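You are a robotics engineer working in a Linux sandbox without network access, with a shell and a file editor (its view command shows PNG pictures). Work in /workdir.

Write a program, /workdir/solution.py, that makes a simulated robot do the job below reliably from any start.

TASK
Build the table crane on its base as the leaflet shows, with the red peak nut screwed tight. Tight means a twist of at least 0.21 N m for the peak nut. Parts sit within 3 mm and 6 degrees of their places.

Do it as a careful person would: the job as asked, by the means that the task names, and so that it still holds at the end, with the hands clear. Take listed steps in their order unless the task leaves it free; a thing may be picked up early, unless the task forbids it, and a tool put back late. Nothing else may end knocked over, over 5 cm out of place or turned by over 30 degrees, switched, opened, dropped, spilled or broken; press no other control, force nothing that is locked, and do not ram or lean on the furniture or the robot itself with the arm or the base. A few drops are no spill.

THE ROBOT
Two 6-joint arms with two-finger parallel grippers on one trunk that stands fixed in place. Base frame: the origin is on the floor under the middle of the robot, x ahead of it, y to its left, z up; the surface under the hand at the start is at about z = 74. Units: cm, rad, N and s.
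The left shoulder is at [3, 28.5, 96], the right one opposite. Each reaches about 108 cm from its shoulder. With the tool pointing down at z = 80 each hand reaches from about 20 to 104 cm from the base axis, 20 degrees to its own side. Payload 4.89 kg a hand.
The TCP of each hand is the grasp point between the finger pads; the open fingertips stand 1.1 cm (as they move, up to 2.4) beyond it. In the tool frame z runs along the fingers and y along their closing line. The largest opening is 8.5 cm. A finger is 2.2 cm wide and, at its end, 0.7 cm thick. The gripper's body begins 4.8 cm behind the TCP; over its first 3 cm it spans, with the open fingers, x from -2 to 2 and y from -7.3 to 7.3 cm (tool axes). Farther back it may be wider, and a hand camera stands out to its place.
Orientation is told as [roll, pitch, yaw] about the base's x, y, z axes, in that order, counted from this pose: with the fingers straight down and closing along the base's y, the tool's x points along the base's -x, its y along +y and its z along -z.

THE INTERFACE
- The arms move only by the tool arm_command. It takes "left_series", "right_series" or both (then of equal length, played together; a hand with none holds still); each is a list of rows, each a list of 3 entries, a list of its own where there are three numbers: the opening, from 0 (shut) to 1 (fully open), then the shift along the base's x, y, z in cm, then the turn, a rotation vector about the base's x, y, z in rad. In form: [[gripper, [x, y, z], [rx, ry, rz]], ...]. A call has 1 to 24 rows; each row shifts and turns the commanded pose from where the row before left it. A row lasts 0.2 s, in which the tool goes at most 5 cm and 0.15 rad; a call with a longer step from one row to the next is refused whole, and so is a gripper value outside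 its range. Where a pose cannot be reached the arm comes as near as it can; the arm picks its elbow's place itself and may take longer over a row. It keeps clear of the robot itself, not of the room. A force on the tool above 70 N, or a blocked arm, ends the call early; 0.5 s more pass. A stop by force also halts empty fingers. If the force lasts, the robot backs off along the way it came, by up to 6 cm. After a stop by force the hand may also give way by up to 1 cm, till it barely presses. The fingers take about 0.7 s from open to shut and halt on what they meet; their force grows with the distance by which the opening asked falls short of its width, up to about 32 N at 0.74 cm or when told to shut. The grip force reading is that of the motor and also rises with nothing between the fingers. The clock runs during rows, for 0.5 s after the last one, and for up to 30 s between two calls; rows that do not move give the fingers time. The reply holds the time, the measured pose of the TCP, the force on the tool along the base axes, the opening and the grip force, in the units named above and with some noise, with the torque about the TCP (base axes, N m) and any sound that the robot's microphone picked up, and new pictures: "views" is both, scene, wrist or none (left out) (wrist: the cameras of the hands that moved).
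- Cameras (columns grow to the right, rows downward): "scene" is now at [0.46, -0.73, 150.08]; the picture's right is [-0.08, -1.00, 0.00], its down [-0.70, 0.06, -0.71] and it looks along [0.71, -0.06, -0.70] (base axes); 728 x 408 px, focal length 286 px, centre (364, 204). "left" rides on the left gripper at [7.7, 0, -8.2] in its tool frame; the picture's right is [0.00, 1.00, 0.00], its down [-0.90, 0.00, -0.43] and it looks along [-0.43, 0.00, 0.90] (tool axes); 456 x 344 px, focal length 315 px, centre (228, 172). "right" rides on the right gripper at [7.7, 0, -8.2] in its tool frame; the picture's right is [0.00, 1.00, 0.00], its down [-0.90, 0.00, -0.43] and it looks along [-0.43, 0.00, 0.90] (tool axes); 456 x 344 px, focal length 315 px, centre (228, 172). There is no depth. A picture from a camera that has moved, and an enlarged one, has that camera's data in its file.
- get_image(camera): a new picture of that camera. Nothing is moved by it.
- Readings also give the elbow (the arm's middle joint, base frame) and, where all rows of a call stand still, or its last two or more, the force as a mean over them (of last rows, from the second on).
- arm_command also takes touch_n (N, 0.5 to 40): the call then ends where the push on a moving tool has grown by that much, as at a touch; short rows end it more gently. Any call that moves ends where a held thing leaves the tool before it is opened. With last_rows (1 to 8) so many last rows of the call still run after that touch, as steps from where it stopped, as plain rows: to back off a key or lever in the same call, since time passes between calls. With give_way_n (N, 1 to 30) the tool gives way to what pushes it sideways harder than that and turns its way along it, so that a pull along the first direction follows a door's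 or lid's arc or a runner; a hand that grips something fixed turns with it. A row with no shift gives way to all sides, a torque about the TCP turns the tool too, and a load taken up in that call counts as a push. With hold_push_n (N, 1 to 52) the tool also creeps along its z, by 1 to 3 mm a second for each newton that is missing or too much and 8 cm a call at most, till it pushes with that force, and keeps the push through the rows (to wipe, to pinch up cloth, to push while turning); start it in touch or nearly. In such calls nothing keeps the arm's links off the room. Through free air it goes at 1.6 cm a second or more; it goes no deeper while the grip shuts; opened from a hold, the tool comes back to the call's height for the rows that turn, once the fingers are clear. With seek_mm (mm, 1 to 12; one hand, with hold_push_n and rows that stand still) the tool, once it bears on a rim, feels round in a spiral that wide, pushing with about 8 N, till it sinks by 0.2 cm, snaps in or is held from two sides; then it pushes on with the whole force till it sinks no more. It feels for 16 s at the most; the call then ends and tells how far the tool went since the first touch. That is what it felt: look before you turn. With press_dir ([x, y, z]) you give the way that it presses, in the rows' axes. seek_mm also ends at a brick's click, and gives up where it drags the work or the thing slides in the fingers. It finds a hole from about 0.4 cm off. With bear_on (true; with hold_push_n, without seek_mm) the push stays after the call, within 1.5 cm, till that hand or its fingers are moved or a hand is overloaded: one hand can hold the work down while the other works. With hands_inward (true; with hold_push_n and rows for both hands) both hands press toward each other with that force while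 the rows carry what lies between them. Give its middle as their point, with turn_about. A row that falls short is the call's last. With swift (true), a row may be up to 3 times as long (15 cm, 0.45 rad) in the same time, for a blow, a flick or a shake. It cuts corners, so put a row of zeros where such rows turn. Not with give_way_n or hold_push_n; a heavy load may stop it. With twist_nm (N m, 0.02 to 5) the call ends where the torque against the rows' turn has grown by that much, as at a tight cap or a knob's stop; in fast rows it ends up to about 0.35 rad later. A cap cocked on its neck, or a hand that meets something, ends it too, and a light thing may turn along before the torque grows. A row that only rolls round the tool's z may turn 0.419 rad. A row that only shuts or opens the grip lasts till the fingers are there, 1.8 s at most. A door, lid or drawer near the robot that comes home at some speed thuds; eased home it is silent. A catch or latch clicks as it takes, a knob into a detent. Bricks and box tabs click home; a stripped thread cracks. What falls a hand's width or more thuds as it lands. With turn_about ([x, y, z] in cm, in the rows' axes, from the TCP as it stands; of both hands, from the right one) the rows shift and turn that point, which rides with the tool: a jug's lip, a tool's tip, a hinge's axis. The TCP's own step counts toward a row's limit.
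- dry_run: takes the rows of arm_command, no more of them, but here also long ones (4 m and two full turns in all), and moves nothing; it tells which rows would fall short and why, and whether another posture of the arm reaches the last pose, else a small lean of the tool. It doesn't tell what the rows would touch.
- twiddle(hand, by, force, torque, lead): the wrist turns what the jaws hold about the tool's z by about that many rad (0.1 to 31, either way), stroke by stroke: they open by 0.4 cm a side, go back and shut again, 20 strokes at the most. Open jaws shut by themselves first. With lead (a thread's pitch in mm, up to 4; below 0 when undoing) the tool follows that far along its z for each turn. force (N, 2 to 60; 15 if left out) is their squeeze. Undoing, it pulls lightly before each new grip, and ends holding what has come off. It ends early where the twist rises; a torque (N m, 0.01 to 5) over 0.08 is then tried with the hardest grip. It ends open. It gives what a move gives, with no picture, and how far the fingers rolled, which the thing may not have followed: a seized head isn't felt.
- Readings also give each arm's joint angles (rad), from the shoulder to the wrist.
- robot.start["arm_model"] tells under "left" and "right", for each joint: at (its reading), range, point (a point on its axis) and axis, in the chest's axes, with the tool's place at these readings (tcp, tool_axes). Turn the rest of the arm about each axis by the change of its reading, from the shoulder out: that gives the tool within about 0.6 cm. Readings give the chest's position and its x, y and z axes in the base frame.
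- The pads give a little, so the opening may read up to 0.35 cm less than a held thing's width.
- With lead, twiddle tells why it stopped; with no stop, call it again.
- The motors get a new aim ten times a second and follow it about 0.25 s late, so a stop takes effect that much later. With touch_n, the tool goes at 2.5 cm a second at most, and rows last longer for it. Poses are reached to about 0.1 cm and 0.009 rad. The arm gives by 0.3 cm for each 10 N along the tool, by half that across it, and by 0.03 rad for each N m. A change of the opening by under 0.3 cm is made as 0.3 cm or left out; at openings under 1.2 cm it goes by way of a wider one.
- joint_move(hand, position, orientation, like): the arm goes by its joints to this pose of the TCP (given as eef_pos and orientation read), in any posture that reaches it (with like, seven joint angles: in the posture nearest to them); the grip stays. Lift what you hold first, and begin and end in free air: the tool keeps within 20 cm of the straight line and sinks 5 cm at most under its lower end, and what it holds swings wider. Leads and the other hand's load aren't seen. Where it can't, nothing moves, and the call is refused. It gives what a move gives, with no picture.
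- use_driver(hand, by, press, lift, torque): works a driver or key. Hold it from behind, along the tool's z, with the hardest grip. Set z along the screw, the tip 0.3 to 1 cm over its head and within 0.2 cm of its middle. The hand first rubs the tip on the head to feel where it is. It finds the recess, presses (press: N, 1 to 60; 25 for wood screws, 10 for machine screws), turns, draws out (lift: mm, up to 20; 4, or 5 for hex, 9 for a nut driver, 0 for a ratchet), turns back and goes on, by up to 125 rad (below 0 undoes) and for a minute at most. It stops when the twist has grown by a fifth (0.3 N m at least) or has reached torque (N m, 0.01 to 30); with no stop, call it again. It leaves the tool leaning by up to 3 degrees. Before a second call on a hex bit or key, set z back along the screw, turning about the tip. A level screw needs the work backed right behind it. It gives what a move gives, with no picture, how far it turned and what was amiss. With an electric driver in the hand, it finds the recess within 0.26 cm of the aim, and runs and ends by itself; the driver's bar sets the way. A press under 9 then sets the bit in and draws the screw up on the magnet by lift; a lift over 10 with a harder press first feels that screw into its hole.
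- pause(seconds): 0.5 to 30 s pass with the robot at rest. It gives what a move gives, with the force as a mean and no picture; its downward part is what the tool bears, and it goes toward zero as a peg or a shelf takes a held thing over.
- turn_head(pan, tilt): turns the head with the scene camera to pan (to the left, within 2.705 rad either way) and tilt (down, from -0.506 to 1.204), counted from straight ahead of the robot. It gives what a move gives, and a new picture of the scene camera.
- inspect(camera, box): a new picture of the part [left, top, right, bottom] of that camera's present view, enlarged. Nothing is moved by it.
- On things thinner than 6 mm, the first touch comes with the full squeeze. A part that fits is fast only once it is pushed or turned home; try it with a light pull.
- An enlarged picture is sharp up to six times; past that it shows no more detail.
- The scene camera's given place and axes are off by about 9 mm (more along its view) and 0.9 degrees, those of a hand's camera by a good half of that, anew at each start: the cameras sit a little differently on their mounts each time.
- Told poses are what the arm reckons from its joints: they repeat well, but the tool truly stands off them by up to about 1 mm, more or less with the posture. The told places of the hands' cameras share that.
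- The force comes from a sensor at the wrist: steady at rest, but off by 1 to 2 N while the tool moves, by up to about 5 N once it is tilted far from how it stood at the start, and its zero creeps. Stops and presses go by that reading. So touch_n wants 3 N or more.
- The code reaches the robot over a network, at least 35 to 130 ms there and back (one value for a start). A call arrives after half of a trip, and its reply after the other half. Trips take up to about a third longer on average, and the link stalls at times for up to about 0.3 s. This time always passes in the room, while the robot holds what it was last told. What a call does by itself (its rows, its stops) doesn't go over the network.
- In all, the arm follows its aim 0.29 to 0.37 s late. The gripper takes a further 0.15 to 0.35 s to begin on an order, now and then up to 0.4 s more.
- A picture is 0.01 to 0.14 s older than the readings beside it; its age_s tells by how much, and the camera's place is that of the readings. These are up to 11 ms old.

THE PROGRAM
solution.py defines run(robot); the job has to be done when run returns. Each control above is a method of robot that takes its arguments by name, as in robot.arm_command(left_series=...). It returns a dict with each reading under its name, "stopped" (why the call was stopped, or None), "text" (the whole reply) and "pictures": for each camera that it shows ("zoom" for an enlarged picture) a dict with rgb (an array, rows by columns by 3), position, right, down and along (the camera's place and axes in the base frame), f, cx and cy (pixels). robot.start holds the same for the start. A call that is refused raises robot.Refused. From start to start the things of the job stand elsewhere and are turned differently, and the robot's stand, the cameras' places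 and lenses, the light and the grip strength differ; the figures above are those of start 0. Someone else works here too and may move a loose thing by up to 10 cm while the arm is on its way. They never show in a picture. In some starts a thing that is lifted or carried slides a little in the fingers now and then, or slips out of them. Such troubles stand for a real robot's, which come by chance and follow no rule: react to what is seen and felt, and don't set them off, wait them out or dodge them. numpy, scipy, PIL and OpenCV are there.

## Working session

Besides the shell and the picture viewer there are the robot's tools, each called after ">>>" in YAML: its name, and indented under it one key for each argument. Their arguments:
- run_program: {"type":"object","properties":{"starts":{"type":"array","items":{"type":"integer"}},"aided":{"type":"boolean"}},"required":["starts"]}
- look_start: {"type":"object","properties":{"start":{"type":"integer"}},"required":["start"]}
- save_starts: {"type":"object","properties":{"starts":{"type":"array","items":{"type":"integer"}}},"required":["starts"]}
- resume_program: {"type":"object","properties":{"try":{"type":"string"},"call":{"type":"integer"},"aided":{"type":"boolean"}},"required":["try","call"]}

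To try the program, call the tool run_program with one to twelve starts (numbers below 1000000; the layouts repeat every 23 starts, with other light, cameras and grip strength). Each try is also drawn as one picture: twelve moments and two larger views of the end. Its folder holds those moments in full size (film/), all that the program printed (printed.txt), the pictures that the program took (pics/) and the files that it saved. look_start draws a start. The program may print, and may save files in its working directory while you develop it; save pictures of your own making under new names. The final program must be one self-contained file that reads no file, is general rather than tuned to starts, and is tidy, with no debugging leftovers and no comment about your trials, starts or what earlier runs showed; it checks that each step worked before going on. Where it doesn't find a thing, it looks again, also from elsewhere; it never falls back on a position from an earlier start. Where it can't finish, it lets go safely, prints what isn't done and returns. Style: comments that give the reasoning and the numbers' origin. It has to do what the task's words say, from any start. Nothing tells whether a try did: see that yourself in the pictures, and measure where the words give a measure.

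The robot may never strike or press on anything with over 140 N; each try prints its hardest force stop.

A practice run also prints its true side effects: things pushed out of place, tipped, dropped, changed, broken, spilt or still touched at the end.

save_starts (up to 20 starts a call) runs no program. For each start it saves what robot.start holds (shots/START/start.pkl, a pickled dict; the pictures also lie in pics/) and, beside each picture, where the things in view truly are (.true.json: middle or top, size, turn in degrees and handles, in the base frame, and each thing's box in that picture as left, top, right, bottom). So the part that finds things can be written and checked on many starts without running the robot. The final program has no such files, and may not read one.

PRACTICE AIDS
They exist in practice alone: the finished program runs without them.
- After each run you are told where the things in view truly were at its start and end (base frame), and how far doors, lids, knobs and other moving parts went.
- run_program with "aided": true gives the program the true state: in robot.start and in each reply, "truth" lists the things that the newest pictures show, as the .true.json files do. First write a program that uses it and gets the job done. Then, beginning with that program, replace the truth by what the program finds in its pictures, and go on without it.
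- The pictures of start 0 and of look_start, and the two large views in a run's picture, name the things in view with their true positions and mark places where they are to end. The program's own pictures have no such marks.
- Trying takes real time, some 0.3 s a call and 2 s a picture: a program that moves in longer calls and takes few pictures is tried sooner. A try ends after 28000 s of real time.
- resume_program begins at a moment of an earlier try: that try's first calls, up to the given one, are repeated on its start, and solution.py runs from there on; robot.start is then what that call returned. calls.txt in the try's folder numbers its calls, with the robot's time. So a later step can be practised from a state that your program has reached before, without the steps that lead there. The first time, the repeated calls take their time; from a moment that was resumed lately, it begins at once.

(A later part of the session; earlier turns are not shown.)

```bash
cd /workdir; cat src/i_watch.py
```

```text
# ------------------------------------------------------- moving and watching

# Tool poses for a survey by the left hand, as (x, y, z, inward tilt); the right hand's are their mirror images.
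# From 33 cm up each picture covers 55 x 40 cm of the table, and together they cover all that the hands reach.
SURVEY = [(64, 36, 34, 12 * DEG), (80, 36, 32, 0), (76, 6, 32, 0), (64, 6, 34, 12 * DEG)]


class Watcher:
    """Moves the hands, one at a time, and keeps the picture of the world up to date."""

    def __init__(self, world, hands):
        self.world, self.hands = world, hands
        self.active = hands[0]

    def go(self, hand, T, gap=None, lift=0.):
        """Moves a hand to T on a free way, which begins straight up by lift.  The other hand goes to its rest first."""
        for other in self.hands:
            if other is not hand and apart(other.tool, other.rest)[0] > 3:
                self.travel(other, other.rest)
        # The fingers open on the way, if they have room for that from its start.
        if gap and self.world.hand_room(hand.arm, hand.tool[None], gap, self.world.things)[0] > .5:
            hand.opening = gap / FULL_GAP
        self.travel(hand, T, lift)
        if gap and hand.opening != gap / FULL_GAP:
            hand.set_gap(gap)

    def travel(self, hand, T, lift=0.):
        world, things, load = self.world, self.world.others(hand.holds), hand.load
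        # A part that is taken off a pin or out of a hole has to come up all the way first.
        while hand.holds and 0 < lift < 6 and world.room(apply(shifted(hand.tool, lift * UP), load[:, :3])[None], load[:, 3], things)[0] < 0:
            lift += 1
        start = shifted(hand.tool, lift * UP)
        legs = find_way(world, hand.arm, start, T, max(hand.gap, hand.opening * FULL_GAP), things, load)
        if legs is None:
            raise Trouble('the %s hand has no free way' % hand.side)
        self.active = hand
        stopped = hand.follow([line(hand.tool, start)] * (lift > 0) + legs)
        if stopped or apart(hand.tool, T)[0] > 1:
            raise Trouble('the %s hand was held up on its way: %s' % (hand.side, stopped))

    def look_at(self, hand, point, distance, *stances):
        """Views of a point from a distance.  Each stance is a wrist roll and an outward tilt; the hand comes as near to it as it can."""
        world, arm, views = self.world, hand.arm, []
        leans = [(0, 0)] + list(itertools.product(np.array([15, 30, 45]) * DEG, np.arange(8) * 45 * DEG))
        leans = [(math.sin(t) * math.cos(a), math.sin(t) * math.sin(a), -math.cos(t)) for t, a in leans]
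        z, rolls = np.repeat(leans, 13, 0), np.tile(np.linspace(-2.7, 2.7, 13), len(leans))
        tools = arm.tools(point - 10 * z, z, rolls)
        # A little above the picture's middle the fingers hide nothing.
        tools[:, :3, 3] = point - tools[:, :3, :3] @ apply(hand.mount, distance * unit([[0, -.08, 1]]))[0]
        tools = tools[(arm.spare(tools) > 1) & (tools[:, 2, 3] > world.table + LOOSE_HEIGHT + 4)]
        tools = tools[world.hand_room(arm, tools, FULL_GAP, world.things) > 2] if len(tools) else tools
        for roll, tilt in stances if len(tools) else ():
            wanted = math.sin(tilt) * unit((point - arm.root) * [1, 1, 0]) - math.cos(tilt) * UP
            wanted = arm.tools(point[None], wanted[None], np.array([roll]))[0]
            self.go(hand, min(tools, key=lambda T: apart(T, wanted)[1]), FULL_GAP)
            views.append(hand.look())
        return views

    def survey(self, hand, yaw=0.):
        """Views of a hand's half of the table."""
        views = []
        for x, y, z, tilt in SURVEY:
            at = [x, y if hand.side == 'left' else -y, self.world.table + z]
            T = pose(at, turn([0, tilt, 0]) @ turn(yaw * UP) @ FINGERS_DOWN)
            if self.world.hand_room(hand.arm, T[None], FULL_GAP, self.world.things)[0] > 2:
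                self.go(hand, T, FULL_GAP)
                views.append(hand.look())
        return views

    def vantage(self, hand, T, gap, thing, point, heights):
        """A tool pose near T, raised by one of the heights, from which a thing's edges round a point show well."""
        world = self.world
        shifts = grid((-6, -3, 0, 3, 6), (-6, -3, 0, 3, 6), heights)
        shifts = shifts[np.argsort(np.linalg.norm(shifts - heights[0] * UP, axis=1), kind='stable')]
        tools = shifted(T, shifts)
        tools = tools[hand.arm.spare(tools) > LEAST_SPARE]
        if len(tools):
            tools = tools[world.hand_room(hand.arm, tools, gap, world.others(hand.holds), hand.load) > .8]
        best, most = shifted(T, min(heights[0], LIFT) * UP), -1
        for rank, tool in enumerate(tools[:25]):
            held = [Thing(hand.holds.shape, tool @ inverse(hand.grip))] if hand.holds else []
            marks = Marks(Sight(View(hand, tool, gap), world.others(thing, hand.holds) + held), thing.shape, thing.pose)
            # Edges count by their length and nearness to the point, and have to run both ways in the picture.
            weights = marks.lengths / (1 + (np.linalg.norm(apply(thing.pose, marks.points) - point, axis=1) / 5) ** 4)
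            merit = min(np.linalg.eigvalsh(marks.normals.T * weights @ marks.normals)[0] / 90, 1) - .015 * rank
            if merit > most:
                best, most = tool, merit
            if most > .985 - .015 * rank:
                break
        return best

    def sights(self, views, *apart_from):
        return [Sight(view, self.world.others(*apart_from)) for view in views]

    def nearer_first(self, point):
        """The hands in the order in which they are asked to look at a point.  Changing hands takes time."""
        return sorted(self.hands, key=lambda hand: length(hand.arm.root - point) - 25 * (hand is self.active))

    def get_bearings(self, yaw):
        """Surveys the table with the hands turned by yaw, calibrates the cameras on the base and finds the parts."""
        world = self.world
        world.things = []
        views = [view for hand in self.hands for view in self.survey(hand, yaw)]
        self.place_leaflet(views)
        for view in views[::-1]:
            self.locate('base', [view], GOOD + .1, 0)
        if not world.all('base'):
            raise Trouble('the base is nowhere to be seen')
        base = world.all('base')[0]
        seen_at = {hand: self.calibrate(hand, base, views) for hand in self.hands[::-1]}
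        one, other = seen_at.values()
        if apart(one, other)[0] > .7:
            raise Changed('the hands see the base at different places')
        # Each arm's told poses are off by about 1 mm; the mean of the two is taken as true.
        base.pose = pose((one + other)[:3, 3] / 2, one[:3, :3])
        world.table = base.pose[2, 3]
        for hand in self.hands:
            hand.offset = base.pose[:3, 3] - seen_at[hand][:3, 3]
            hand.tool = shifted(hand.tool, hand.offset)
        for view in views:
            view.tool = shifted(view.tool, view.hand.offset)
        # Only the stripe tells the front from the back, and a single view may have had it hidden.
        sights = self.sights(views, base)
        base.pose = max((base.pose, base.pose @ spin(math.pi)), key=lambda T: judge(base.shape, T, sights)[0])
        world.crane = [base]
        self.place_leaflet(views)
        for name in self.missing() + ['stand']:
            self.locate(name, views, GOOD + .1, 0)
        # Parts are set down at least 8 cm from the table's edge.
        inner = cv2.erode(table_top(self.sights(views), world.table).view(np.uint8), np.ones((33, 33), np.uint8))
        world.spots = CELLS[::4, ::4][(inner[::4, ::4] > 0) & (np.abs(CELLS[::4, ::4] - [70, 0]) < [21, 45]).all(2)]

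    def place_leaflet(self, views):
        world = self.world
        T = find_leaflet([Sight(view, []) for view in views], world.table)
        if T is not None:
            world.things = world.others(*world.all('leaflet')) + [Thing(world.kit['leaflet'], T)]

    def calibrate(self, hand, base, views):
        """Finds how a camera truly sits on its hand, from new views of the base.  Gives the base's pose as this hand sees it."""
        told, start, sights, poses = hand.mount, upright(base.pose), [], []
        near = np.linalg.norm(CELLS - base.middle[:2], axis=2) < 9
        # Rolled and tilted views tell the camera's shift from its turn, and both from the table's height.
        for distance, *stance in ((30, 0, 0), (24, 1.5, 0), (24, 0, .6), (24, -1.5, 0), (34, .8, .3), (34, -.8, .3)):
            for view in self.look_at(hand, base.middle, distance, stance) if len(sights) < 4 else ():
                views.append(view)
                sight = Sight(view, [])
                score, T = max(search(base.shape, [sight], start[2, 3], near, base.shape.rests), key=first, default=(0, None))
                if score > GOOD:
                    T = min(T, T @ spin(math.pi), key=lambda T: apart(T, start)[1])
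                    sights.append(sight)
                    poses.append(fit(base.shape, T, [sight], [1, 1, 1, .02, .02, .1]))

        def adopt(y):
            hand.mount = told @ pose(y[:3], turn(y[3:6]))
            return nudged(start, np.r_[y[6:9], 0, 0, y[9]], start[:3, 3])

        def misses(y):
            T = adopt(y)
            return np.concatenate([m.misses(T) for m in marks])

        if len(sights) >= 3:
            # The mount is told to within about 0.5 cm and 0.5 degrees.
            x, doubt = np.zeros(10), np.array([.7, .7, .7, .015, .015, .015, 2, 2, 1, .1])
            # First each view's edges are matched by its own fit, then by the one that all share.
            for blurs in ((20, 4, 1), (.6,), (.6,), (.6,)):
                marks = [Marks(sight, base.shape, T).match(.12) for sight, T in zip(sights, poses)]
                for blur in blurs:
                    for m in marks:
                        m.blur = blur
                    x = settle(misses, np.concatenate([m.weights for m in marks]) * blur ** 2, x, doubt)
                poses = [adopt(x)] * len(sights)
            scores = [max(judge(base.shape, T, [sight])[0] for T in (poses[0], poses[0] @ spin(math.pi))) for sight in sights]
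            note('calibrated', hand.side, x, scores)
            if sum(score > GOOD + .1 for score in scores) >= 3:
                return poses[0]
        hand.mount = told
        raise Trouble("the %s hand's views of the base do not agree" % hand.side)

    def refit(self, thing, views):
        """Brings a loose thing's pose up to date.  Gives whether the views show it there, or None if they don't show enough."""
        sights = self.sights(views, thing)
        if judge(thing.shape, thing.pose, sights)[1] < .3:
            return None
        on_table = thing.resting and apply(thing.pose, thing.shape.corners)[:, 2].min() < self.world.table + .5
        for reaches, least in (((.3, .15, .1), GOOD), ((1, .7, .5, .3, .15, .1), GOOD + .1)):
            T = fit(thing.shape, thing.pose, sights, RESTING if thing.resting else LEANING / 8, reaches)
            score = judge(thing.shape, T, sights, not on_table)[0]
            note('refit', thing.shape.name, score, apart(T, thing.pose))
            if score > least:
                self.world.shift(thing, T)
                return True
        return False

    def check_built(self, part, sights):
        """Brings the pose of a part of the crane up to date.  Gives whether the views show it there, or None if they leave it open."""
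        world, name = self.world, part.shape.name
        level = world.foreseen(pose(world.table * UP))[world.crane.index(part)].pose[2, 3]
        # A seated part's height is known, and only the jib may hang a little askew.
        start = part.pose if name in ('jib', 'nut') else upright(part.pose, level)
        tilt = {'base': .002, 'jib': .02}.get(name, .006)
        doubt = [.5, .5, .1 if name == 'nut' else .03, tilt, tilt, .1]
        poses = [fit(part.shape, start, sights, doubt, (.3, .15, .1))]
        if judge(part.shape, poses[0], sights, True)[0] < GOOD + .2:
            poses.append(fit(part.shape, start, sights, doubt, (1, .6, .3, .15, .1)))
        (score, seen), T = max(((judge(part.shape, T, sights, True), T) for T in poses), key=first)
        change = inverse(part.pose) @ T
        note('built', name, score, seen, change[:3, 3], turn_vector(change[:3, :3]) / DEG)
        if score > GOOD and seen > .2:
            world.shift(part, T)
            return True
        return False if score < ABSENT and seen > .4 else None

    def audit(self):
        """Looks at the crane from two sides.  A part that isn't in its place, and all after it, no longer count as built."""
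        world, base = self.world, self.world.crane[0]
        point = np.r_[base.middle[:2], max(part.middle[2] for part in world.crane[:JIB + 1])]
        views = self.look_at(self.nearer_first(point)[0], point, 30, (.5, .25), (-.5, .25))
        if not self.check_built(base, self.sights(views, base)):
            self.find_base()
        # The lower slabs are hidden under the upper ones.
        for number, part in enumerate(world.crane):
            if number > 2 * (len(world.crane) > 3) and self.check_built(part, self.sights(views, part)) is False:
                world.crane, world.things = world.crane[:number], world.others(part)
                raise Changed('the %s is no longer in its place' % part.shape.name)

    def find_base(self):
        """Looks for the base round where it was; it stands loose, so it may have been moved with all that is on it."""
        world, base = self.world, self.world.crane[0]
        views = self.look_at(self.nearer_first(base.middle)[0], base.middle, 42, (0, 0), (1.3, 0), (-1.3, 0))
        if self.check_built(base, self.sights(views, base)):
            return
        start, near = base.pose, np.linalg.norm(CELLS - base.middle[:2], axis=2) < 18
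        found = []
        for _, T in search(base.shape, self.sights(views, *world.crane), world.table, near, base.shape.rests):
            for P in (T, T @ spin(math.pi)):
                world.shift(base, upright(P, world.table))
                found.append((judge(base.shape, base.pose, self.sights(views, base), True)[0], base.pose))
        score, T = max(found, key=first, default=(0, None))
        world.shift(base, T if score > GOOD else start)
        if not self.check_built(base, self.sights(views, base)):
            raise Stuck('the base is nowhere to be seen')

    def strike_missing(self, views, *apart_from):
        """Forgets the loose things that the views should show and don't.  Gives whether there were any."""
        world, gone = self.world, []
        for thing in world.loose():
            if thing not in apart_from and any(view.frames(thing.middle) for view in views):
                score, seen = judge(thing.shape, thing.pose, self.sights(views, thing))
                if seen > .7 and score < GOOD and not self.refit(thing, views):
                    note('gone', thing.shape.name, thing.middle, score, seen)
                    gone.append(thing)
        world.things = world.others(*gone)
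        return bool(gone)

    def missing(self):
        return [name for name in self.world.kit if name != 'stand' and len(self.world.all(name)) < COUNTS[name]]

    def floors(self):
        """Heights on the crane at which a fallen part may have come to rest, each with its cells."""
        for part in self.world.crane[:JIB + 1]:
            if part.shape.name != 'mast' or part is self.world.crane[-1]:
                top = max(part.shape.prisms, key=lambda prism: prism[3] * prism[4])
                local = apply(inverse(part.pose), at_height(CELLS, 0))[..., :2] - top[:2]
                yield part.pose[2, 3] + top[2] + top[5], (np.abs(local) < top[3:5] + 1).all(2)

    def candidates(self, shape, sights, tumbled):
        """Scores and poses for a missing part, the likeliest places first."""
        world = self.world
        area = table_top(sights, world.table)
        for leaflet in world.all('leaflet'):
            area &= np.abs(apply(inverse(leaflet.pose), at_height(CELLS, world.table)) - [20, 0, 0])[..., :2].max(2) > 20
        rests = [shape.rests[:1], shape.rests, leanings(shape)][tumbled]
        for floor, cells in [(world.table, area)] + (list(self.floors()) if tumbled else []):
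            for score, T in search(shape, sights, floor, cells, rests, LEANING if tumbled > 1 else RESTING):
                # Holes and sockets aren't modelled, so a part may seem to reach into the crane.
                thing = Thing(shape, T)
                if world.part_room(thing, world.others(*world.crane)) > -.45 and world.part_room(thing, world.crane) > -.45 - .4 * tumbled:
                    yield score, T, tumbled < 2
        # It may also have fallen into its place, or part of the way.
        if tumbled and world.step and world.step.name == shape.name:
            for height in np.arange(0, world.step.depth, .7):
                T = fit(shape, shifted(world.place, height * UP), sights, LEANING / 3)
                score, seen = judge(shape, T, sights, True)
                yield score * min(seen, 1) - .1 * (shape.name == 'slab'), T, False

    def locate(self, name, views, least, tumbled):
        """Adds the parts of a kind that the views show with at least that score and that aren't known yet.

        tumbled: 0 if they lie as they usually do, 1 if in any of their rests, 2 if maybe even leaning on something.
        """
        world, shape = self.world, self.world.kit[name]
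        while len(world.all(name)) < COUNTS[name]:
            best = (least, None, None)
            for found in self.candidates(shape, self.sights(views), tumbled):
                best = max(best, found, key=first)
                if best[0] > max(least, .78):
                    break
            if best[1] is None:
                break
            world.things.append(Thing(shape, *best[1:]))
            note('found', name, best[0], world.things[-1].middle, lean(best[1]) / DEG, tumbled)

    def look_round(self, point):
        """Looks what has changed round a point; while parts are missing, from more sides and all over the table."""
        world, views, hands = self.world, [], self.nearer_first(point)
        under = np.r_[point[:2], world.table + 1]

        def rounds():
            place = world.place[:3, 3] if world.step else world.crane[JIB].middle
            over_place = point[2] > place[2] > world.table + 5 and length(point - place) < 12
            yield (self.look_at(hands[0], place, 24, (.8, .2), (-.8, .2)) if over_place else []) \
                + self.look_at(hands[0], under, 36, (0, 0), (1.6, 0))
            yield self.look_at(hands[0], under, 28, (-1.6, 0), (0, .6))
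            for hand in hands:
                yield self.survey(hand)
            for hand in hands[::-1]:
                yield self.look_at(hand, world.crane[0].middle, 30, (-1.6, 0), (1.6, 0), (2.7, 0)) + self.look_at(hand, place, 24, (0, .3))

        for more in rounds():
            views += more
            self.strike_missing(views)
            for tumbled, least in ((0, .75), (1, .7), (2, .65)):
                for name in self.missing():
                    self.locate(name, views, least, tumbled)
            if not self.missing():
                return
        for tumbled, name in itertools.product((1, 2), self.missing()):
            self.locate(name, views, GOOD, tumbled)
```

```bash
cd /workdir; cat src/j_build.py
```

```text
# ----------------------------------------------------------------- building

GENTLE = 30        # slows a straight move to 0.8 cm a second, so that a touch stops it within 0.2 cm
PITCH_MM = 1.25    # of the nut's thread, from how far it sinks in a turn
TORQUE = .27       # the task asks for 0.21 N m; the reading is off by up to 0.03
PATIENCE = 12      # how much may go wrong at one step


class Builder:
    def __init__(self, robot):
        self.robot = robot
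        self.hands = [Hand(robot, side) for side in ('left', 'right')]
        self.world = World(74.)
        self.watcher = Watcher(self.world, self.hands)
        self.planner = Planner(self.world, self.hands)
        self.tight = False
        self.aim = np.eye(4)    # the tool pose at which a hand was last to take or seat a part
        self.unsure_at = None   # a point round which the table needs a new look
        self.crane_unsure = False

    def build(self):
        """Does the next thing that needs doing, until all is done or too much has gone wrong at one step."""
        world, troubles = self.world, collections.Counter()
        while True:
            number = len(world.crane)
            try:
                if not number:
                    self.watcher.get_bearings(.4 * math.sin(2 * troubles[0]))
                    self.unsure_at = world.crane[0].middle if self.watcher.missing() else None
                elif self.work():
                    return
            except (Trouble, self.robot.Refused) as trouble:
                print('Step %d: %s.' % (number, trouble))
                troubles[number] += getattr(trouble, 'weight', 1)
                if troubles[number] >= PATIENCE:
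                    raise Stuck('step %d went wrong too often' % number)
                self.take_stock(trouble)

    def take_stock(self, trouble):
        """Notes what a trouble means for the steps that follow."""
        hand = self.watcher.active
        if isinstance(trouble, Dropped):
            self.forget(hand.holds)
            hand.holds = None
        elif not isinstance(trouble, Changed):
            self.planner.failed.append(self.aim)
        if self.unsure_at is None:
            self.unsure_at = self.aim[:3, 3] if apart(self.aim, hand.tool)[0] < 15 else hand.tool[:3, 3]

    def forget(self, thing):
        self.unsure_at = thing.middle
        self.world.things = self.world.others(thing)

    def work(self):
        """Does one piece of work.  Gives whether the crane is finished."""
        world, watcher = self.world, self.watcher
        self.tight = self.tight and len(world.crane) > NUT
        if watcher.active.holds:
            self.put_down(watcher.active, self.planner.way_down(watcher.active), LIFT)
        elif self.crane_unsure:
            self.crane_unsure = False
            watcher.audit()
        elif self.unsure_at is not None:
            point, self.unsure_at = self.unsure_at, None
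            watcher.look_round(point)
        elif len(world.crane) > NUT and not self.tight:
            self.tighten()
            self.square_up()
        elif not world.step:
            self.square_up()
            return True
        elif not any(world.adopt(thing) for thing in world.loose()):
            self.carry(self.planner.next_move())
        return False

    def carry(self, move):
        note('move', move.hand.side, move.thing.shape.name, move.final, move.cost, move.grip.pitch / DEG, tilts(move.pick) / DEG)
        self.take(move)
        if move.thing is self.world.crane[0]:
            self.slide(move.hand, move.place[:3, 3] - move.pick[:3, 3])
        elif move.final:
            self.put_in(move.hand, move.place)
        else:
            self.put_down(move.hand, move.place, LIFT)

    def take(self, move):
        """Looks at a part from close by, goes round it, grips it and checks the grip's width."""
        world, watcher, hand, thing, grip = self.world, self.watcher, move.hand, move.thing, move.grip
        name, planned, self.aim = thing.shape.name, thing.pose, move.pick
        watcher.go(hand, watcher.vantage(hand, move.pick, grip.open, thing, apply(move.pick, [[0, 0, 1]])[0], (6, 9)), grip.open)
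        views = [hand.look()]
        if watcher.refit(thing, views) is False:
            if thing in world.crane:
                self.crane_unsure = True
            else:
                self.forget(thing)
            raise Changed('the %s is no longer where it was' % name)
        if watcher.strike_missing(views, thing):
            raise Changed('a part beside the %s is no longer where it was' % name)
        pick = thing.pose @ inverse(planned) @ move.pick
        if not self.suits(hand, pick, grip.open, world.others(thing)):
            raise Trouble('the %s lies otherwise than planned' % name)
        self.go_round(hand, pick, name)
        hand.set_gap(0)
        note('gap', hand.gap, grip.width)
        # The pads give by up to 0.35 cm.
        if not -.5 < hand.gap - grip.width < .3:
            hand.set_gap(max(grip.open, hand.gap + 2 * SLACK))
            hand.straight(shifted(hand.tool, LIFT * UP))
            raise Trouble('the fingers did not close on the %s as they should' % name)
        hand.holds, hand.grip, hand.width = thing, grip.tool, grip.width

    def go_round(self, hand, tool, name):
        """Lowers the open fingers round a part, ready to stop at a touch."""
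        above = shifted(tool, LIFT * UP)
        way = find_way(self.world, hand.arm, hand.tool, above, hand.gap, self.world.things)
        # Feeling for a touch makes the hand slow, so a long way is gone without.
        if not way or len(way) > 1:
            self.watcher.go(hand, above)
            way = []
        stopped = hand.follow(way + [line(above if way else hand.tool, tool)], touch_n=5)
        note('at pick', stopped, hand.tool[:3, 3] - tool[:3, 3])
        if apart(hand.tool, tool)[0] > .3:
            hand.straight(shifted(hand.tool, LIFT * UP))
            raise Trouble('the hand did not get round the %s: %s' % (name, stopped))

    def suits(self, hand, T, gap, things):
        """Whether a hand can take up a pose, to within the models' doubt."""
        return hand.arm.spare(T[None])[0] > .1 and self.world.hand_room(hand.arm, T[None], gap, things)[0] > -.05

    def let_go(self, hand):
        hand.holds = None
        hand.set_gap(hand.width + 2 * SLACK)

    def look_back(self, hand, thing):
        """Draws the open hand away from a part and looks at it."""
        gap = hand.opening * FULL_GAP
        self.watcher.go(hand, self.watcher.vantage(hand, hand.tool, gap, thing, thing.middle, (6, 9)), lift=LIFT)
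        return hand.look()

    def check_grip(self, hand, view):
        """Measures how the part sits in the fingers, where it may have slid or turned.  Gives whether that was clear."""
        thing = hand.holds
        score, T = find_in_hand(thing.shape, thing.pose, view)
        change = inverse(hand.tool) @ T @ hand.grip
        note('in hand', thing.shape.name, score, change[:3, 3], turn_vector(change[:3, :3]) / DEG, hand.gap)
        if score > GOOD:
            thing.pose, hand.grip = T, inverse(T) @ hand.tool
        return score > GOOD

    def put_down(self, hand, place, lift):
        """Sets the held part on the table, with the tool about at place."""
        world, watcher, thing = self.world, self.watcher, hand.holds
        goal, self.aim = place @ inverse(hand.grip), place
        watcher.go(hand, shifted(place, LIFT * UP), lift=lift)
        view = hand.look()
        if watcher.strike_missing([view], thing):
            self.unsure_at = place[:3, 3]
        self.check_grip(hand, view)
        # A part that has turned in the fingers is levelled again, as far as the hand has room.
        if self.suits(hand, goal @ hand.grip, hand.width + 2 * SLACK, world.others(thing)):
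            place = goal @ hand.grip
            if sum(apart(hand.tool, shifted(place, LIFT * UP))) > .3:
                hand.straight(shifted(place, LIFT * UP))
        stopped = hand.straight(shifted(place, -.6 * UP), GENTLE / 1.5, touch_n=3)
        note('down', stopped, hand.tool[:3, 3] - place[:3, 3])
        if apply(thing.pose, thing.shape.corners)[:, 2].min() > world.table + .8:
            hand.straight(shifted(hand.tool, LIFT * UP))
            world.spots = world.spots[np.linalg.norm(world.spots - thing.middle[:2], axis=1) > 8]
            raise Changed('something is in the way where the %s was to be set down' % thing.shape.name)
        self.let_go(hand)
        thing.pose, thing.resting = goal, True
        if watcher.refit(thing, [self.look_back(hand, thing)]) is False:
            self.forget(thing)
            raise Changed('the %s did not stay as it was set down' % thing.shape.name)

    def slide(self, hand, shift):
        """Slides the gripped base over the table."""
        base = hand.holds
        try:
            hand.straight(shifted(hand.tool, shift), 8)
        except Dropped:
            print('The base has slipped out of the fingers.')
        self.let_go(hand)
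        base.pose = upright(base.pose, self.world.table)
        self.crane_unsure = not self.watcher.check_built(base, self.watcher.sights([self.look_back(hand, base)], base))

    def put_in(self, hand, place):
        """Takes the held part to its place on the crane, seats it, lets go and checks that it sits."""
        world, watcher, thing, step = self.world, self.watcher, hand.holds, self.world.step
        below, clear, lift, self.aim = world.crane[step.on], step.depth + .7, LIFT, place
        # Of the part's poses that are alike, the one that will match its seat is kept.
        hand.grip = inverse(world.place) @ place
        thing.pose = hand.tool @ inverse(hand.grip)

        def goal(height=0.):
            return shifted(world.place @ hand.grip, height * UP)

        # The chamfers take up about 0.15 cm; after two misses the hand feels round by that much.
        for aside in np.array([(0, 0, 0), (0, 0, 0), (1, 0, 0), (-1, 0, 0), (0, 1, 0), (0, -1, 0)]) * .14:
            above = watcher.vantage(hand, goal(clear - LIFT), hand.gap, below, world.place[:3, 3], (LIFT + 1, LIFT + 4))
            watcher.go(hand, above, lift=lift)
            sights, lift = [], 0
            for last in (False, True):
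                view = hand.look()
                if not self.check_grip(hand, view):
                    raise Trouble('it is not clear how the %s sits in the fingers' % step.name)
                sights += watcher.sights([view], below)
                seen = watcher.check_built(below, sights)
                if seen is False or last and seen is None and below is world.crane[0]:
                    self.crane_unsure = True
                    raise Changed('the %s is not where it was' % below.shape.name)
                if not all(self.suits(hand, goal(h), hand.width + SLACK, world.others(thing)) for h in (0, clear)):
                    raise Trouble('as the %s sits in the fingers, the hand has no room at its place' % step.name)
                if not last:
                    watcher.go(hand, goal(clear))
            if self.seat_part(hand, step, shifted(goal(), aside), clear):
                break
            hand.straight(goal(clear), 4)
        else:
            raise Trouble('the %s does not go in' % step.name)
        self.let_go(hand)
        thing.pose = shifted(world.place, THREAD * UP * (step.name == 'nut'))
        if step.name != 'nut':
            self.check_seated(hand, thing, below)
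        if not world.adopt(thing):
            raise Trouble('the %s does not sit in its place' % step.name)

    def seat_part(self, hand, step, goal, clear):
        """Lowers the held part into its place.  Gives whether it went all the way."""
        hand.straight(shifted(goal, clear * UP))
        note('above', hand.tool[:3, 3] - goal[:3, 3])
        # The arm gives by 0.3 cm for each 10 N, so it aims that much lower, and by 0.2 cm more for the doubt in height.
        end = THREAD * (step.name == 'nut')
        stopped = hand.straight(shifted(goal, (end - .2 - .03 * step.push) * UP), GENTLE, touch_n=step.push)
        note('push', stopped, hand.tool[:3, 3] - goal[:3, 3], hand.force)
        return hand.tool[2, 3] - goal[2, 3] < end + SEATED

    def check_seated(self, hand, thing, below):
        """Looks how a part that was just let go sits; in doubt, again from both sides."""
        world, watcher = self.world, self.watcher
        views = [self.look_back(hand, thing)]
        for doubt, reaches in (([.1, .1, .3, .03, .03, .05], (.3, .15, .1)), (LEANING / 3, (1, .7, .5, .3, .15, .1))):
            watcher.check_built(below, watcher.sights(views, below))
            sights = watcher.sights(views, thing)
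            T = fit(thing.shape, world.place, sights, doubt, reaches)
            score, seen = judge(thing.shape, T, sights, True)
            change = inverse(world.place) @ T
            note('seated', thing.shape.name, score, seen, change[:3, 3], turn_vector(change[:3, :3]) / DEG)
            if len(views) > 1 or score > GOOD + .1 and length(change[:3, 3]) < SEATED:
                break
            views += watcher.look_at(hand, thing.middle, 22, (1.3, .3), (-1.3, .3))
        thing.pose, thing.resting = T, False
        if score < GOOD:
            self.forget(thing)
            raise Changed('the %s is not to be seen in its place' % thing.shape.name)

    def reach_nut(self):
        """Brings open fingers round the nut's ring from straight above."""
        world, watcher, (jib, nut) = self.world, self.watcher, self.world.crane[JIB:NUT + 1]
        options = self.planner.options(nut.shape, nut.pose, world.others(nut), LIFT, .01)
        own = np.array([grip.cost for grip in nut.shape.grips])
        hand = min(self.hands, key=lambda h: (options[h][0] + own).min() - (h is watcher.active))
        k = (options[hand][0] + own).argmin()
        if np.isinf(options[hand][0][k]):
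            raise Stuck('no hand reaches the nut')
        self.aim, grip, before = options[hand][1][k], nut.shape.grips[k], nut.pose
        watcher.go(hand, shifted(self.aim, 5 * UP), grip.open)
        watcher.check_built(jib, watcher.sights([hand.look()], jib))
        self.go_round(hand, shifted(self.aim, (nut.pose - before)[:3, 3] * [1, 1, 0]), 'nut')
        hand.width = grip.width
        return hand

    def tighten(self):
        """Screws the nut down until the twist rises, and checks that it is then on its seat."""
        world, watcher, hand = self.world, self.watcher, self.watcher.active
        jib, nut = world.crane[JIB:NUT + 1]
        if length(hand.tool[:3, 3] - nut.middle) > 2 or tilts(hand.tool) > 3 * DEG:
            hand = self.reach_nut()
        above_nut = hand.tool[2, 3] - nut.pose[2, 3]
        # The thread takes about 38 rad.  The wrist drifts as it twiddles, so it is centred again every 9 rad.
        for _ in range(7):
            hand.straight(pose(nut.pose[:3, 3] + above_nut * UP, swing(hand.tool[:3, 2], -UP) @ hand.tool[:3, :3]), 4)
            reply = hand.read(self.robot.twiddle(hand=hand.side, by=9., lead=PITCH_MM, torque=TORQUE))
            hand.opening = hand.gap / FULL_GAP
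            views, seat_z = [hand.look()], seat(STEPS[NUT - 1], jib.pose)[2, 3]
            nut.pose = upright(nut.pose, max(nut.pose[2, 3] - reply['fingers rolled'] * PITCH_MM / 20 / math.pi, seat_z))
            if watcher.check_built(nut, watcher.sights(views, nut)) is False:
                world.crane = world.crane[:NUT]
                self.forget(nut)
                raise Changed('the nut is not on its stud')
            height = nut.pose[2, 3] - seat_z
            note('twiddle', reply['stopped'], reply['fingers rolled'], height, reply[hand.side + '_torque'], hand.tool[:3, 3] - nut.pose[:3, 3])
            if 'torque' in (reply['stopped'] or ''):
                self.tight = height < SEATED
                if self.tight:
                    nut.pose = seat(STEPS[NUT - 1], jib.pose)
                    break
                # It binds above its seat, so it is eased by a quarter turn to let it settle.
                hand.read(self.robot.twiddle(hand=hand.side, by=-1.5))
        hand.straight(shifted(hand.tool, LIFT * UP))
        if not self.tight:
            raise Stuck('the nut does not get tight')

    def square_up(self):
        """Checks the crane and turns the jib back in line with the base.  Tightening twists the tower by the play of its joints."""
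        world, (base, jib) = self.world, (self.world.crane[0], self.world.crane[JIB])
        for last in (False, False, True):
            self.watcher.audit()
            twist = heading(inverse(base.pose) @ jib.pose)
            note('twist', twist / DEG, (inverse(base.pose) @ jib.pose)[:3, 3], turn_vector((inverse(base.pose) @ jib.pose)[:3, :3]) / DEG)
            # 0.9 degrees are under 3 mm at the jib's tip.
            if abs(twist) < .9 * DEG or last:
                return
            hand = self.reach_nut()
            hand.set_gap(0)
            # The twist limit is far under what would undo the nut.
            stopped = hand.straight(turned_about(hand.tool, jib.pose[:3, 3], turn(-twist * UP)), 8, twist_nm=.1)
            note('turned', stopped)
            self.let_go(hand)
            hand.straight(shifted(hand.tool, LIFT * UP))
            deck = world.crane[JIB - 1]
            world.shift(deck, turned_about(deck.pose, jib.pose[:3, 3], turn(-twist * UP)))

    def withdraw(self):
        """Leaves nothing in the fingers and takes both hands away from the table."""
        for hand in sorted(self.hands, key=lambda hand: hand is not self.watcher.active):
            try:
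                if hand.holds:
                    self.put_down(hand, self.planner.way_down(hand), LIFT)
            except (Trouble, self.robot.Refused) as trouble:
                print('Letting go: %s.' % trouble)
            try:
                if hand.holds:
                    hand.straight(shifted(hand.tool, (self.world.table - hand.tool[2, 3]) * UP), 10, touch_n=3)
            except (Trouble, self.robot.Refused) as trouble:
                print('Letting go: %s.' % trouble)
            try:
                if hand.holds:
                    self.let_go(hand)
                self.watcher.go(hand, hand.rest)
            except (Trouble, self.robot.Refused) as trouble:
                print('Drawing back: %s.' % trouble)


def run(robot):
    builder = Builder(robot)
    try:
        builder.build()
        print('The crane is built and its nut is tight.')
    except Trouble as trouble:
        left = [step.name for step in STEPS[max(len(builder.world.crane) - 1, 0):]]
        print('Gave up: %s. Not built in: %s. The nut is %s.'
              % (trouble, ', '.join(left) or 'nothing', 'tight' if builder.tight else 'not tight'))
    builder.withdraw()
```

```bash
cd /workdir; cat dev/harness.py dev/replay.py dev/truth.py dev/show.py dev/vt.py dev/ed.py x.sh; ls runs; ls runs/* | head -50
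```

```text
"""Development only: runs the program with recording and notes in a file."""
import sys,time,traceback,pickle; sys.path.insert(0,'/workdir/dev')
import numpy as np, crane as C, rec, truth
def fmt(a):
    if isinstance(a,(float,np.floating)): return '%.2f'%a
    if isinstance(a,(tuple,list,np.ndarray)): return '['+' '.join(fmt(x) for x in a)+']'
    return str(a)[:48]
def run(robot,hook=None,main=None):
    r=rec.Rec(robot); log=open('notes.txt','w'); B=[]; t0=time.process_time()
    def note(*a): log.write('%3d %5.0f '%(r.n,r.t)+' '.join(map(fmt,a))+'\n'); log.flush()
    C.note=note
    def pr(*a): note('!!',*[str(x) for x in a]); log.write('    '+' '.join(map(str,a))+'\n'); print('%d %.0fs'%(r.n,r.t),*a)
    C.print=pr
    init=C.Builder.__init__
    def binit(s,rb): init(s,rb); B.append(s); hook and hook(s,r,note)
    look=C.Hand.look
    def hlook(h):
        w=B[0].world; r.tag=sys._getframe(1).f_code.co_name
        r.note('world',h.side,h.tool,h.gap,[(t.shape.name,t.pose,t is h.holds) for t in w.things],h.mount,w.table)
        return look(h)
    C.Builder.__init__=binit; C.Hand.look=hlook
    try: (main or C.run)(r)
    except Exception: note('CRASH'); print(traceback.format_exc()[-1500:])
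    finally: C.Builder.__init__=init; C.Hand.look=look
    print('calls',r.n,'t',r.t,'cpu %.0f'%(time.process_time()-t0))
"""Development only: runs the program against the recorded replies of a try."""
import sys; sys.path.insert(0,'/workdir/dev')
import numpy as np, rec, crane as C, harness, os, time
class End(BaseException): pass
class Fake:
    class Refused(Exception): pass
    def __init__(s,run,upto=10**9):
        L=[x for x in rec.load(run) if x[0]!='note']; s.start=L[0][2]; s.L=L[1:]; s.n=0; s.t=0; s.upto=upto
    def __getattr__(s,name):
        def call(**k):
            if s.n>=min(len(s.L),s.upto): raise End('end')
            nm,kk,r,tag=s.L[s.n]
            if nm!=name: raise End('call %d: %s instead of %s'%(s.n+1,name,nm))
            s.n+=1; s.t=r.get('t',s.t)
            if r.get('refused'): raise s.Refused(r['refused'])
            return r
        return call
def replay(run,upto=10**9,quiet=0):
    r=Fake(run,upto); t0=time.process_time()
    def note(*a):
        if r.n>=quiet: print('%3d %5.0f cpu%4.0f '%(r.n,r.t,time.process_time()-t0)+' '.join(map(harness.fmt,a)))
    C.note=note
    b=C.Builder(r)
    try: b.build()
    except End as e: print('END',e)
    except C.Trouble as e: print('TROUBLE',e)
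    return b
if __name__=='__main__':
    replay(sys.argv[1],*map(int,sys.argv[2:]))
"""Development only: true poses from the practice aids."""
import json,numpy as np
import crane as C
NAMES={'ballast slab':'slab','counterweight':'counterweight','crane base':'base','crane cab':'cab','crane jib':'jib','crane winch':'winch','hook block':'hook','mast section':'mast','peak nut':'nut','slewing deck':'deck'}
CEN={'slab':(0,0,.8),'counterweight':(0,0,1.5),'base':(0,0,1.9),'cab':(0,0,1.5),'jib':(3.6,0,1.1),'winch':(0,0,1.5),'hook':(0,0,-1.7),'mast':(0,0,3.3),'nut':(0,0,2.2),'deck':(0,-1.35,2.75)}
def topose(K,t):
    n=NAMES[t['name']]; s=K[n]; yaw=np.radians(t['yaw'])
    if t['tilt']<8:
        R=C.spin(yaw)[:3,:3]
    else:
        r=s.rests[0]; h=np.arctan2(r[1,2],r[0,2]); want=yaw-(np.pi/2-.035 if n=='hook' else 0)
        R=(C.spin(want-h)@r)[:3,:3]
    T=C.pose(np.array(t['centre'])-R@CEN[n],R)
    if t['tilt']>=8: T[2,3]=74+s.rests[0][2,3]
    return n,T
def layout(K,i):
    th={}
    for c in('scene','left','right'):
        for t in json.load(open(f'/workdir/shots/{i%23}/pics/000_{c}.true.json'))['things']: th[(t['name'],tuple(t['centre']))]=t
    return [topose(K,t) for k,t in sorted(th.items())]
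_K=None
def world(K,i):
    import pickle,os
    old=C.make_kit; C.make_kit=lambda:K; w=C.World(74.); C.make_kit=old
    w.things=[C.Thing(K[n],T) for n,T in layout(K,i)]; w.crane=w.all('base')
    if os.path.exists('/workdir/dev/fixed.pkl'):
        w.things+=[C.Thing(K[n],T) for n,T in pickle.load(open('/workdir/dev/fixed.pkl','rb'))[i%23].items() if T is not None]
    return w
import sys; sys.path.insert(0,'/workdir/dev')
import rec,cv2,numpy as np
from sheet import sheet
def pics(run):
    out=[];n=-1
    for name,k,r,tag in rec.load(run):
        if name=='note': continue
        n+=1
        if name in('get_image','inspect'):
            for c,P in r['pictures'].items(): out.append((n,tag,P))
    return out
if __name__=='__main__':
    ims=[]
    for n,tag,P in pics(sys.argv[1]):
        if len(sys.argv)>2 and not(int(sys.argv[2])<=n<=int(sys.argv[3])): continue
        if len(sys.argv)>4 and sys.argv[4] not in tag: continue
        im=(255*(P['rgb']/255.)**.8).astype('uint8').copy(); cv2.putText(im,'%d %s'%(n,tag),(3,14),0,.5,(255,0,255),1,cv2.LINE_AA); ims.append(im)
    sheet(ims[:24],'/workdir/pics/o.png',4)
"""Development only: views from recorded runs."""
import sys; sys.path.insert(0,'/workdir/dev')
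from crane import *
import crane,rec,truth,pickle,time,copy
from sheet import sheet
np.set_printoptions(precision=3,suppress=True,linewidth=200)
K=make_kit()
class FH: pass
def load(run,ns=None):
    """n -> view, with .things (Thing list) and .held"""
    L=rec.load(run); S=L[0][2]; H={}
    for side in('left','right'): H[side]=Hand(type('R',(),{'start':S}),side)
    V={};n=0
    for i,(name,k,r,tag) in enumerate(L[1:]):
        if name=='note': note=k; continue
        n+=1
        if name=='get_image' and (ns is None or n in ns):
            _,side,tool,gap,things,mount,table=note; h=copy.copy(H[side]); h.tool,h.gap,h.mount=tool,gap,mount
            v=View(h,tool,gap).expose(r['pictures'][side]['rgb']); H[side].white=h.white; v.tag=tag; v.n=n; v.table=table; v.rgb=r['pictures'][side]['rgb']
            v.things=[Thing(K[a],b) for a,b,c in things]; v.held=next((t for t,x in zip(v.things,things) if x[2]),None); v.truth=r.get('truth'); V[n]=v
    return V
def canvas(v,s=2,g=.8):
    im=cv2.resize((255*np.clip(v.image*.6,0,1)**g).astype('uint8'),None,fx=s,fy=s,interpolation=cv2.INTER_CUBIC)
    cv2.putText(im,str(v.n),(3,20),0,.7,(255,0,255),1,cv2.LINE_AA); return im
def draw(im,v,shape,T,sight=None,s=2,col=None):
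    m=Marks(sight or Sight(v,[]),shape,T).match(.1)
    for p,st,o in zip(v.project(apply(T,m.points))[0],m.strength,m.offsets):
        c=col or ((0,255,255) if st>.5 and abs(o)<1.5 else (255,0,255) if st>.5 else (255,255,255))
        cv2.circle(im,tuple(np.round(((p+.5)*s-.5)*16).astype(int)),12,c,-1,cv2.LINE_AA,4)
    return im
def sub(p,*pairs):
    p='/workdir/src/'+p; s=open(p).read()
    for a,b in pairs:
        assert s.count(a)==1,(p,a,s.count(a)); s=s.replace(a,b)
    open(p,'w').write(s)
def between(p,a,b,new):
    p='/workdir/src/'+p; s=open(p).read()
    i=s.index(a); j=s.index(b,i) if b else len(s)
    open(p,'w').write(s[:i]+new+s[j:])
#!/bin/bash
# runs a scratch script from stdin with the dev helpers
cat > /workdir/dev/scratch_$$.py; cd /workdir/dev; python scratch_$$.py "$@"; rm scratch_$$.py
002_start0
003_start0
004_start0
005_start1
006_start19
007_start1
008_start1
009_start24
009_start47
010_start47
011_start10
011_start11
011_start13
011_start18
011_start2
011_start3
011_start5
011_start8
012_start2
013_start2
runs/002_start0:
calls.txt
film
film.png
leaf.png
pics
printed.txt
solution.py

runs/003_start0:
all.png
calls.txt
film
film.png
l1.png
leaf.png
leaf1.png
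leaf2.png
leaf3.png
leaf4.png
lt.png
mid.png
pics
printed.txt
r1.png
rt.png
solution.py

runs/004_start0:
a.png
b.png
c.png
calls.txt
d.png
film
film.png
log.pkl
pics
printed.txt
solution.py

runs/005_start1:
base0.png
base1.png
base2.png
base3.png
base4.png
base5.png
base6.png
base7.png
```

```bash
cd /workdir/runs; ls -la --time-style=full-iso 011_*/ 009_*/ 013*/ | head -120; cat 013_start2/printed.txt | head -30; nproc; free -g
```

```text
009_start24/:
total 20436
drwxr-xr-x  4 agent agent     4096 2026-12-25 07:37:56.954582155 +0000 .
drwxr-xr-x 22 agent agent     4096 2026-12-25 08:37:13.602712147 +0000 ..
-rw-r--r--  1 agent agent     3137 1970-01-01 00:00:00.000000000 +0000 calls.txt
drwxr-xr-x  2 agent agent     4096 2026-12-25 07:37:56.938582154 +0000 film
-rw-r--r--  1 agent agent  1413963 1970-01-01 00:00:00.000000000 +0000 film.png
drwxr-xr-x  2 agent agent     4096 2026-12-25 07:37:40.188251493 +0000 pics
-rw-r--r--  1 agent agent     5030 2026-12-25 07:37:40.194581542 +0000 printed.txt
-rw-r--r--  1 agent agent 19469843 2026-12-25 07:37:44.354581694 +0000 rec.pkl
-rw-r--r--  1 agent agent      326 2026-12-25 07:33:02.623506357 +0000 solution.py

009_start47/:
total 20464
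drwxr-xr-x  4 agent agent     4096 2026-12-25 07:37:54.194582054 +0000 .
drwxr-xr-x 22 agent agent     4096 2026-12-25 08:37:13.602712147 +0000 ..
-rw-r--r--  1 agent agent     3137 1970-01-01 00:00:00.000000000 +0000 calls.txt
drwxr-xr-x  2 agent agent     4096 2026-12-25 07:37:54.174582053 +0000 film
-rw-r--r--  1 agent agent  1447158 1970-01-01 00:00:00.000000000 +0000 film.png
drwxr-xr-x  2 agent agent     4096 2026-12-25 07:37:37.540656051 +0000 pics
-rw-r--r--  1 agent agent     5050 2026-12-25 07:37:37.546581445 +0000 printed.txt
-rw-r--r--  1 agent agent 19471353 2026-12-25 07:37:41.962581607 +0000 rec.pkl
-rw-r--r--  1 agent agent      326 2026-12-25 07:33:02.794875247 +0000 solution.py

011_start10/:
total 10596
drwxr-xr-x  4 agent agent    4096 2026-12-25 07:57:49.586625745 +0000 .
drwxr-xr-x 22 agent agent    4096 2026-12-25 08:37:13.602712147 +0000 ..
-rw-r--r--  1 agent agent     700 1970-01-01 00:00:00.000000000 +0000 calls.txt
drwxr-xr-x  2 agent agent    4096 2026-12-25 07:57:49.578625744 +0000 film
-rw-r--r--  1 agent agent 1277150 1970-01-01 00:00:00.000000000 +0000 film.png
drwxr-xr-x  2 agent agent    4096 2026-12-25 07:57:42.715802457 +0000 pics
-rw-r--r--  1 agent agent       0 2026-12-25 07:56:51.957356912 +0000 printed.txt
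-rw-r--r--  1 agent agent 9544820 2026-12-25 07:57:42.722625494 +0000 rec.pkl
-rw-r--r--  1 agent agent    1469 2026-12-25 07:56:51.455651582 +0000 solution.py

011_start11/:
total 10656
drwxr-xr-x  4 agent agent    4096 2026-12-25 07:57:53.126625874 +0000 .
drwxr-xr-x 22 agent agent    4096 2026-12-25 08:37:13.602712147 +0000 ..
-rw-r--r--  1 agent agent     702 1970-01-01 00:00:00.000000000 +0000 calls.txt
drwxr-xr-x  2 agent agent    4096 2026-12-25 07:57:53.118625874 +0000 film
-rw-r--r--  1 agent agent 1337564 1970-01-01 00:00:00.000000000 +0000 film.png
drwxr-xr-x  2 agent agent    4096 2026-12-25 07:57:46.526450950 +0000 pics
-rw-r--r--  1 agent agent       0 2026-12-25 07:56:52.803233882 +0000 printed.txt
-rw-r--r--  1 agent agent 9544610 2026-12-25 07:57:46.530625633 +0000 rec.pkl
-rw-r--r--  1 agent agent    1469 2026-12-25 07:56:52.245610625 +0000 solution.py

011_start13/:
total 10560
drwxr-xr-x  4 agent agent    4096 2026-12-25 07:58:14.394626651 +0000 .
drwxr-xr-x 22 agent agent    4096 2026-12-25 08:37:13.602712147 +0000 ..
-rw-r--r--  1 agent agent     700 1970-01-01 00:00:00.000000000 +0000 calls.txt
drwxr-xr-x  2 agent agent    4096 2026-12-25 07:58:14.386626651 +0000 film
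-rw-r--r--  1 agent agent 1239090 1970-01-01 00:00:00.000000000 +0000 film.png
drwxr-xr-x  2 agent agent    4096 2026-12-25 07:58:08.914951775 +0000 pics
-rw-r--r--  1 agent agent       0 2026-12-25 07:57:21.784180004 +0000 printed.txt
-rw-r--r--  1 agent agent 9544366 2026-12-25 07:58:08.918626451 +0000 rec.pkl
-rw-r--r--  1 agent agent    1469 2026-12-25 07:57:21.291941624 +0000 solution.py

011_start18/:
total 10644
drwxr-xr-x  4 agent agent    4096 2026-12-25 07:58:20.246626865 +0000 .
drwxr-xr-x 22 agent agent    4096 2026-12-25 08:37:13.602712147 +0000 ..
-rw-r--r--  1 agent agent     700 1970-01-01 00:00:00.000000000 +0000 calls.txt
drwxr-xr-x  2 agent agent    4096 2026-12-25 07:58:20.242626865 +0000 film
-rw-r--r--  1 agent agent 1326390 1970-01-01 00:00:00.000000000 +0000 film.png
drwxr-xr-x  2 agent agent    4096 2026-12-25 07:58:13.973719634 +0000 pics
-rw-r--r--  1 agent agent       0 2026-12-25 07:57:28.158634744 +0000 printed.txt
-rw-r--r--  1 agent agent 9544607 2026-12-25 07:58:13.978626636 +0000 rec.pkl
-rw-r--r--  1 agent agent    1469 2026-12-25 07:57:27.619385587 +0000 solution.py

011_start2/:
total 10620
drwxr-xr-x  4 agent agent    4096 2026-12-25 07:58:17.702626772 +0000 .
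drwxr-xr-x 22 agent agent    4096 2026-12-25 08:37:13.602712147 +0000 ..
-rw-r--r--  1 agent agent     700 1970-01-01 00:00:00.000000000 +0000 calls.txt
drwxr-xr-x  2 agent agent    4096 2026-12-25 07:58:17.694626772 +0000 film
-rw-r--r--  1 agent agent 1301349 1970-01-01 00:00:00.000000000 +0000 film.png
drwxr-xr-x  2 agent agent    4096 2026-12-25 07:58:12.514378881 +0000 pics
-rw-r--r--  1 agent agent       0 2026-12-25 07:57:24.686624834 +0000 printed.txt
-rw-r--r--  1 agent agent 9544087 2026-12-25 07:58:12.518626583 +0000 rec.pkl
-rw-r--r--  1 agent agent    1469 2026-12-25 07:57:24.174898162 +0000 solution.py

011_start3/:
total 10624
drwxr-xr-x  4 agent agent    4096 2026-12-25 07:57:49.718625749 +0000 .
drwxr-xr-x 22 agent agent    4096 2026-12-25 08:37:13.602712147 +0000 ..
-rw-r--r--  1 agent agent     700 1970-01-01 00:00:00.000000000 +0000 calls.txt
drwxr-xr-x  2 agent agent    4096 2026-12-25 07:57:49.710625749 +0000 film
-rw-r--r--  1 agent agent 1310277 1970-01-01 00:00:00.000000000 +0000 film.png
drwxr-xr-x  2 agent agent    4096 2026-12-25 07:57:42.803799962 +0000 pics
-rw-r--r--  1 agent agent       0 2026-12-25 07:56:51.109817983 +0000 printed.txt
-rw-r--r--  1 agent agent 9543494 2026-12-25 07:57:42.810625497 +0000 rec.pkl
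-rw-r--r--  1 agent agent    1469 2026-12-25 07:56:50.577977174 +0000 solution.py

011_start5/:
total 10676
drwxr-xr-x  4 agent agent    4096 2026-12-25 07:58:18.614626805 +0000 .
drwxr-xr-x 22 agent agent    4096 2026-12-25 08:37:13.602712147 +0000 ..
-rw-r--r--  1 agent agent     700 1970-01-01 00:00:00.000000000 +0000 calls.txt
drwxr-xr-x  2 agent agent    4096 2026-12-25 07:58:18.606626805 +0000 film
-rw-r--r--  1 agent agent 1358729 1970-01-01 00:00:00.000000000 +0000 film.png
drwxr-xr-x  2 agent agent    4096 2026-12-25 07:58:12.854119860 +0000 pics
-rw-r--r--  1 agent agent       0 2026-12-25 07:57:24.106624813 +0000 printed.txt
-rw-r--r--  1 agent agent 9544314 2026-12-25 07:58:12.858626595 +0000 rec.pkl
-rw-r--r--  1 agent agent    1469 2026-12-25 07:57:23.511603871 +0000 solution.py

011_start8/:
total 10624
drwxr-xr-x  4 agent agent    4096 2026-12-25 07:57:48.162625692 +0000 .
drwxr-xr-x 22 agent agent    4096 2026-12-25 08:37:13.602712147 +0000 ..
-rw-r--r--  1 agent agent     700 1970-01-01 00:00:00.000000000 +0000 calls.txt
drwxr-xr-x  2 agent agent    4096 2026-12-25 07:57:48.158625692 +0000 film
-rw-r--r--  1 agent agent 1306414 1970-01-01 00:00:00.000000000 +0000 film.png
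drwxr-xr-x  2 agent agent    4096 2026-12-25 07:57:41.355186968 +0000 pics
-rw-r--r--  1 agent agent       0 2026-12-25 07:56:52.001776260 +0000 printed.txt
-rw-r--r--  1 agent agent 9544450 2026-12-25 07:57:41.358625444 +0000 rec.pkl
-rw-r--r--  1 agent agent    1469 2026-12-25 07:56:51.517159438 +0000 solution.py

122 241s Step 5: the mast sits askew in the fingers.
312 733s Step 11: the hook does not sit in its place.
347 833s Step 11: the hook does not sit in its place.
372 908s Step 11: the hook does not sit in its place.
414 987s Step 11: no hand can take the hook to its place.
457 1074s Step 11: no hand can take the hook to its place.
499 1159s Step 11: no hand can take the hook to its place.
542 1246s Step 11: no hand can take the hook to its place.
584 1331s Step 11: no hand can take the hook to its place.
627 1418s Step 11: no hand can take the hook to its place.
669 1503s Step 11: no hand can take the hook to its place.
712 1590s Step 11: no hand can take the hook to its place.
712 1590s Gave up: step 11 went wrong too often. Not built in: hook, winch, cab, counterweight, counterweight. The nut is tight.
calls 714 t 1599.1 cpu 111
2
               total        used        free      shared  buff/cache   available
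Mem:               3           0           3           0           0           3
Swap:              0           0           0
```

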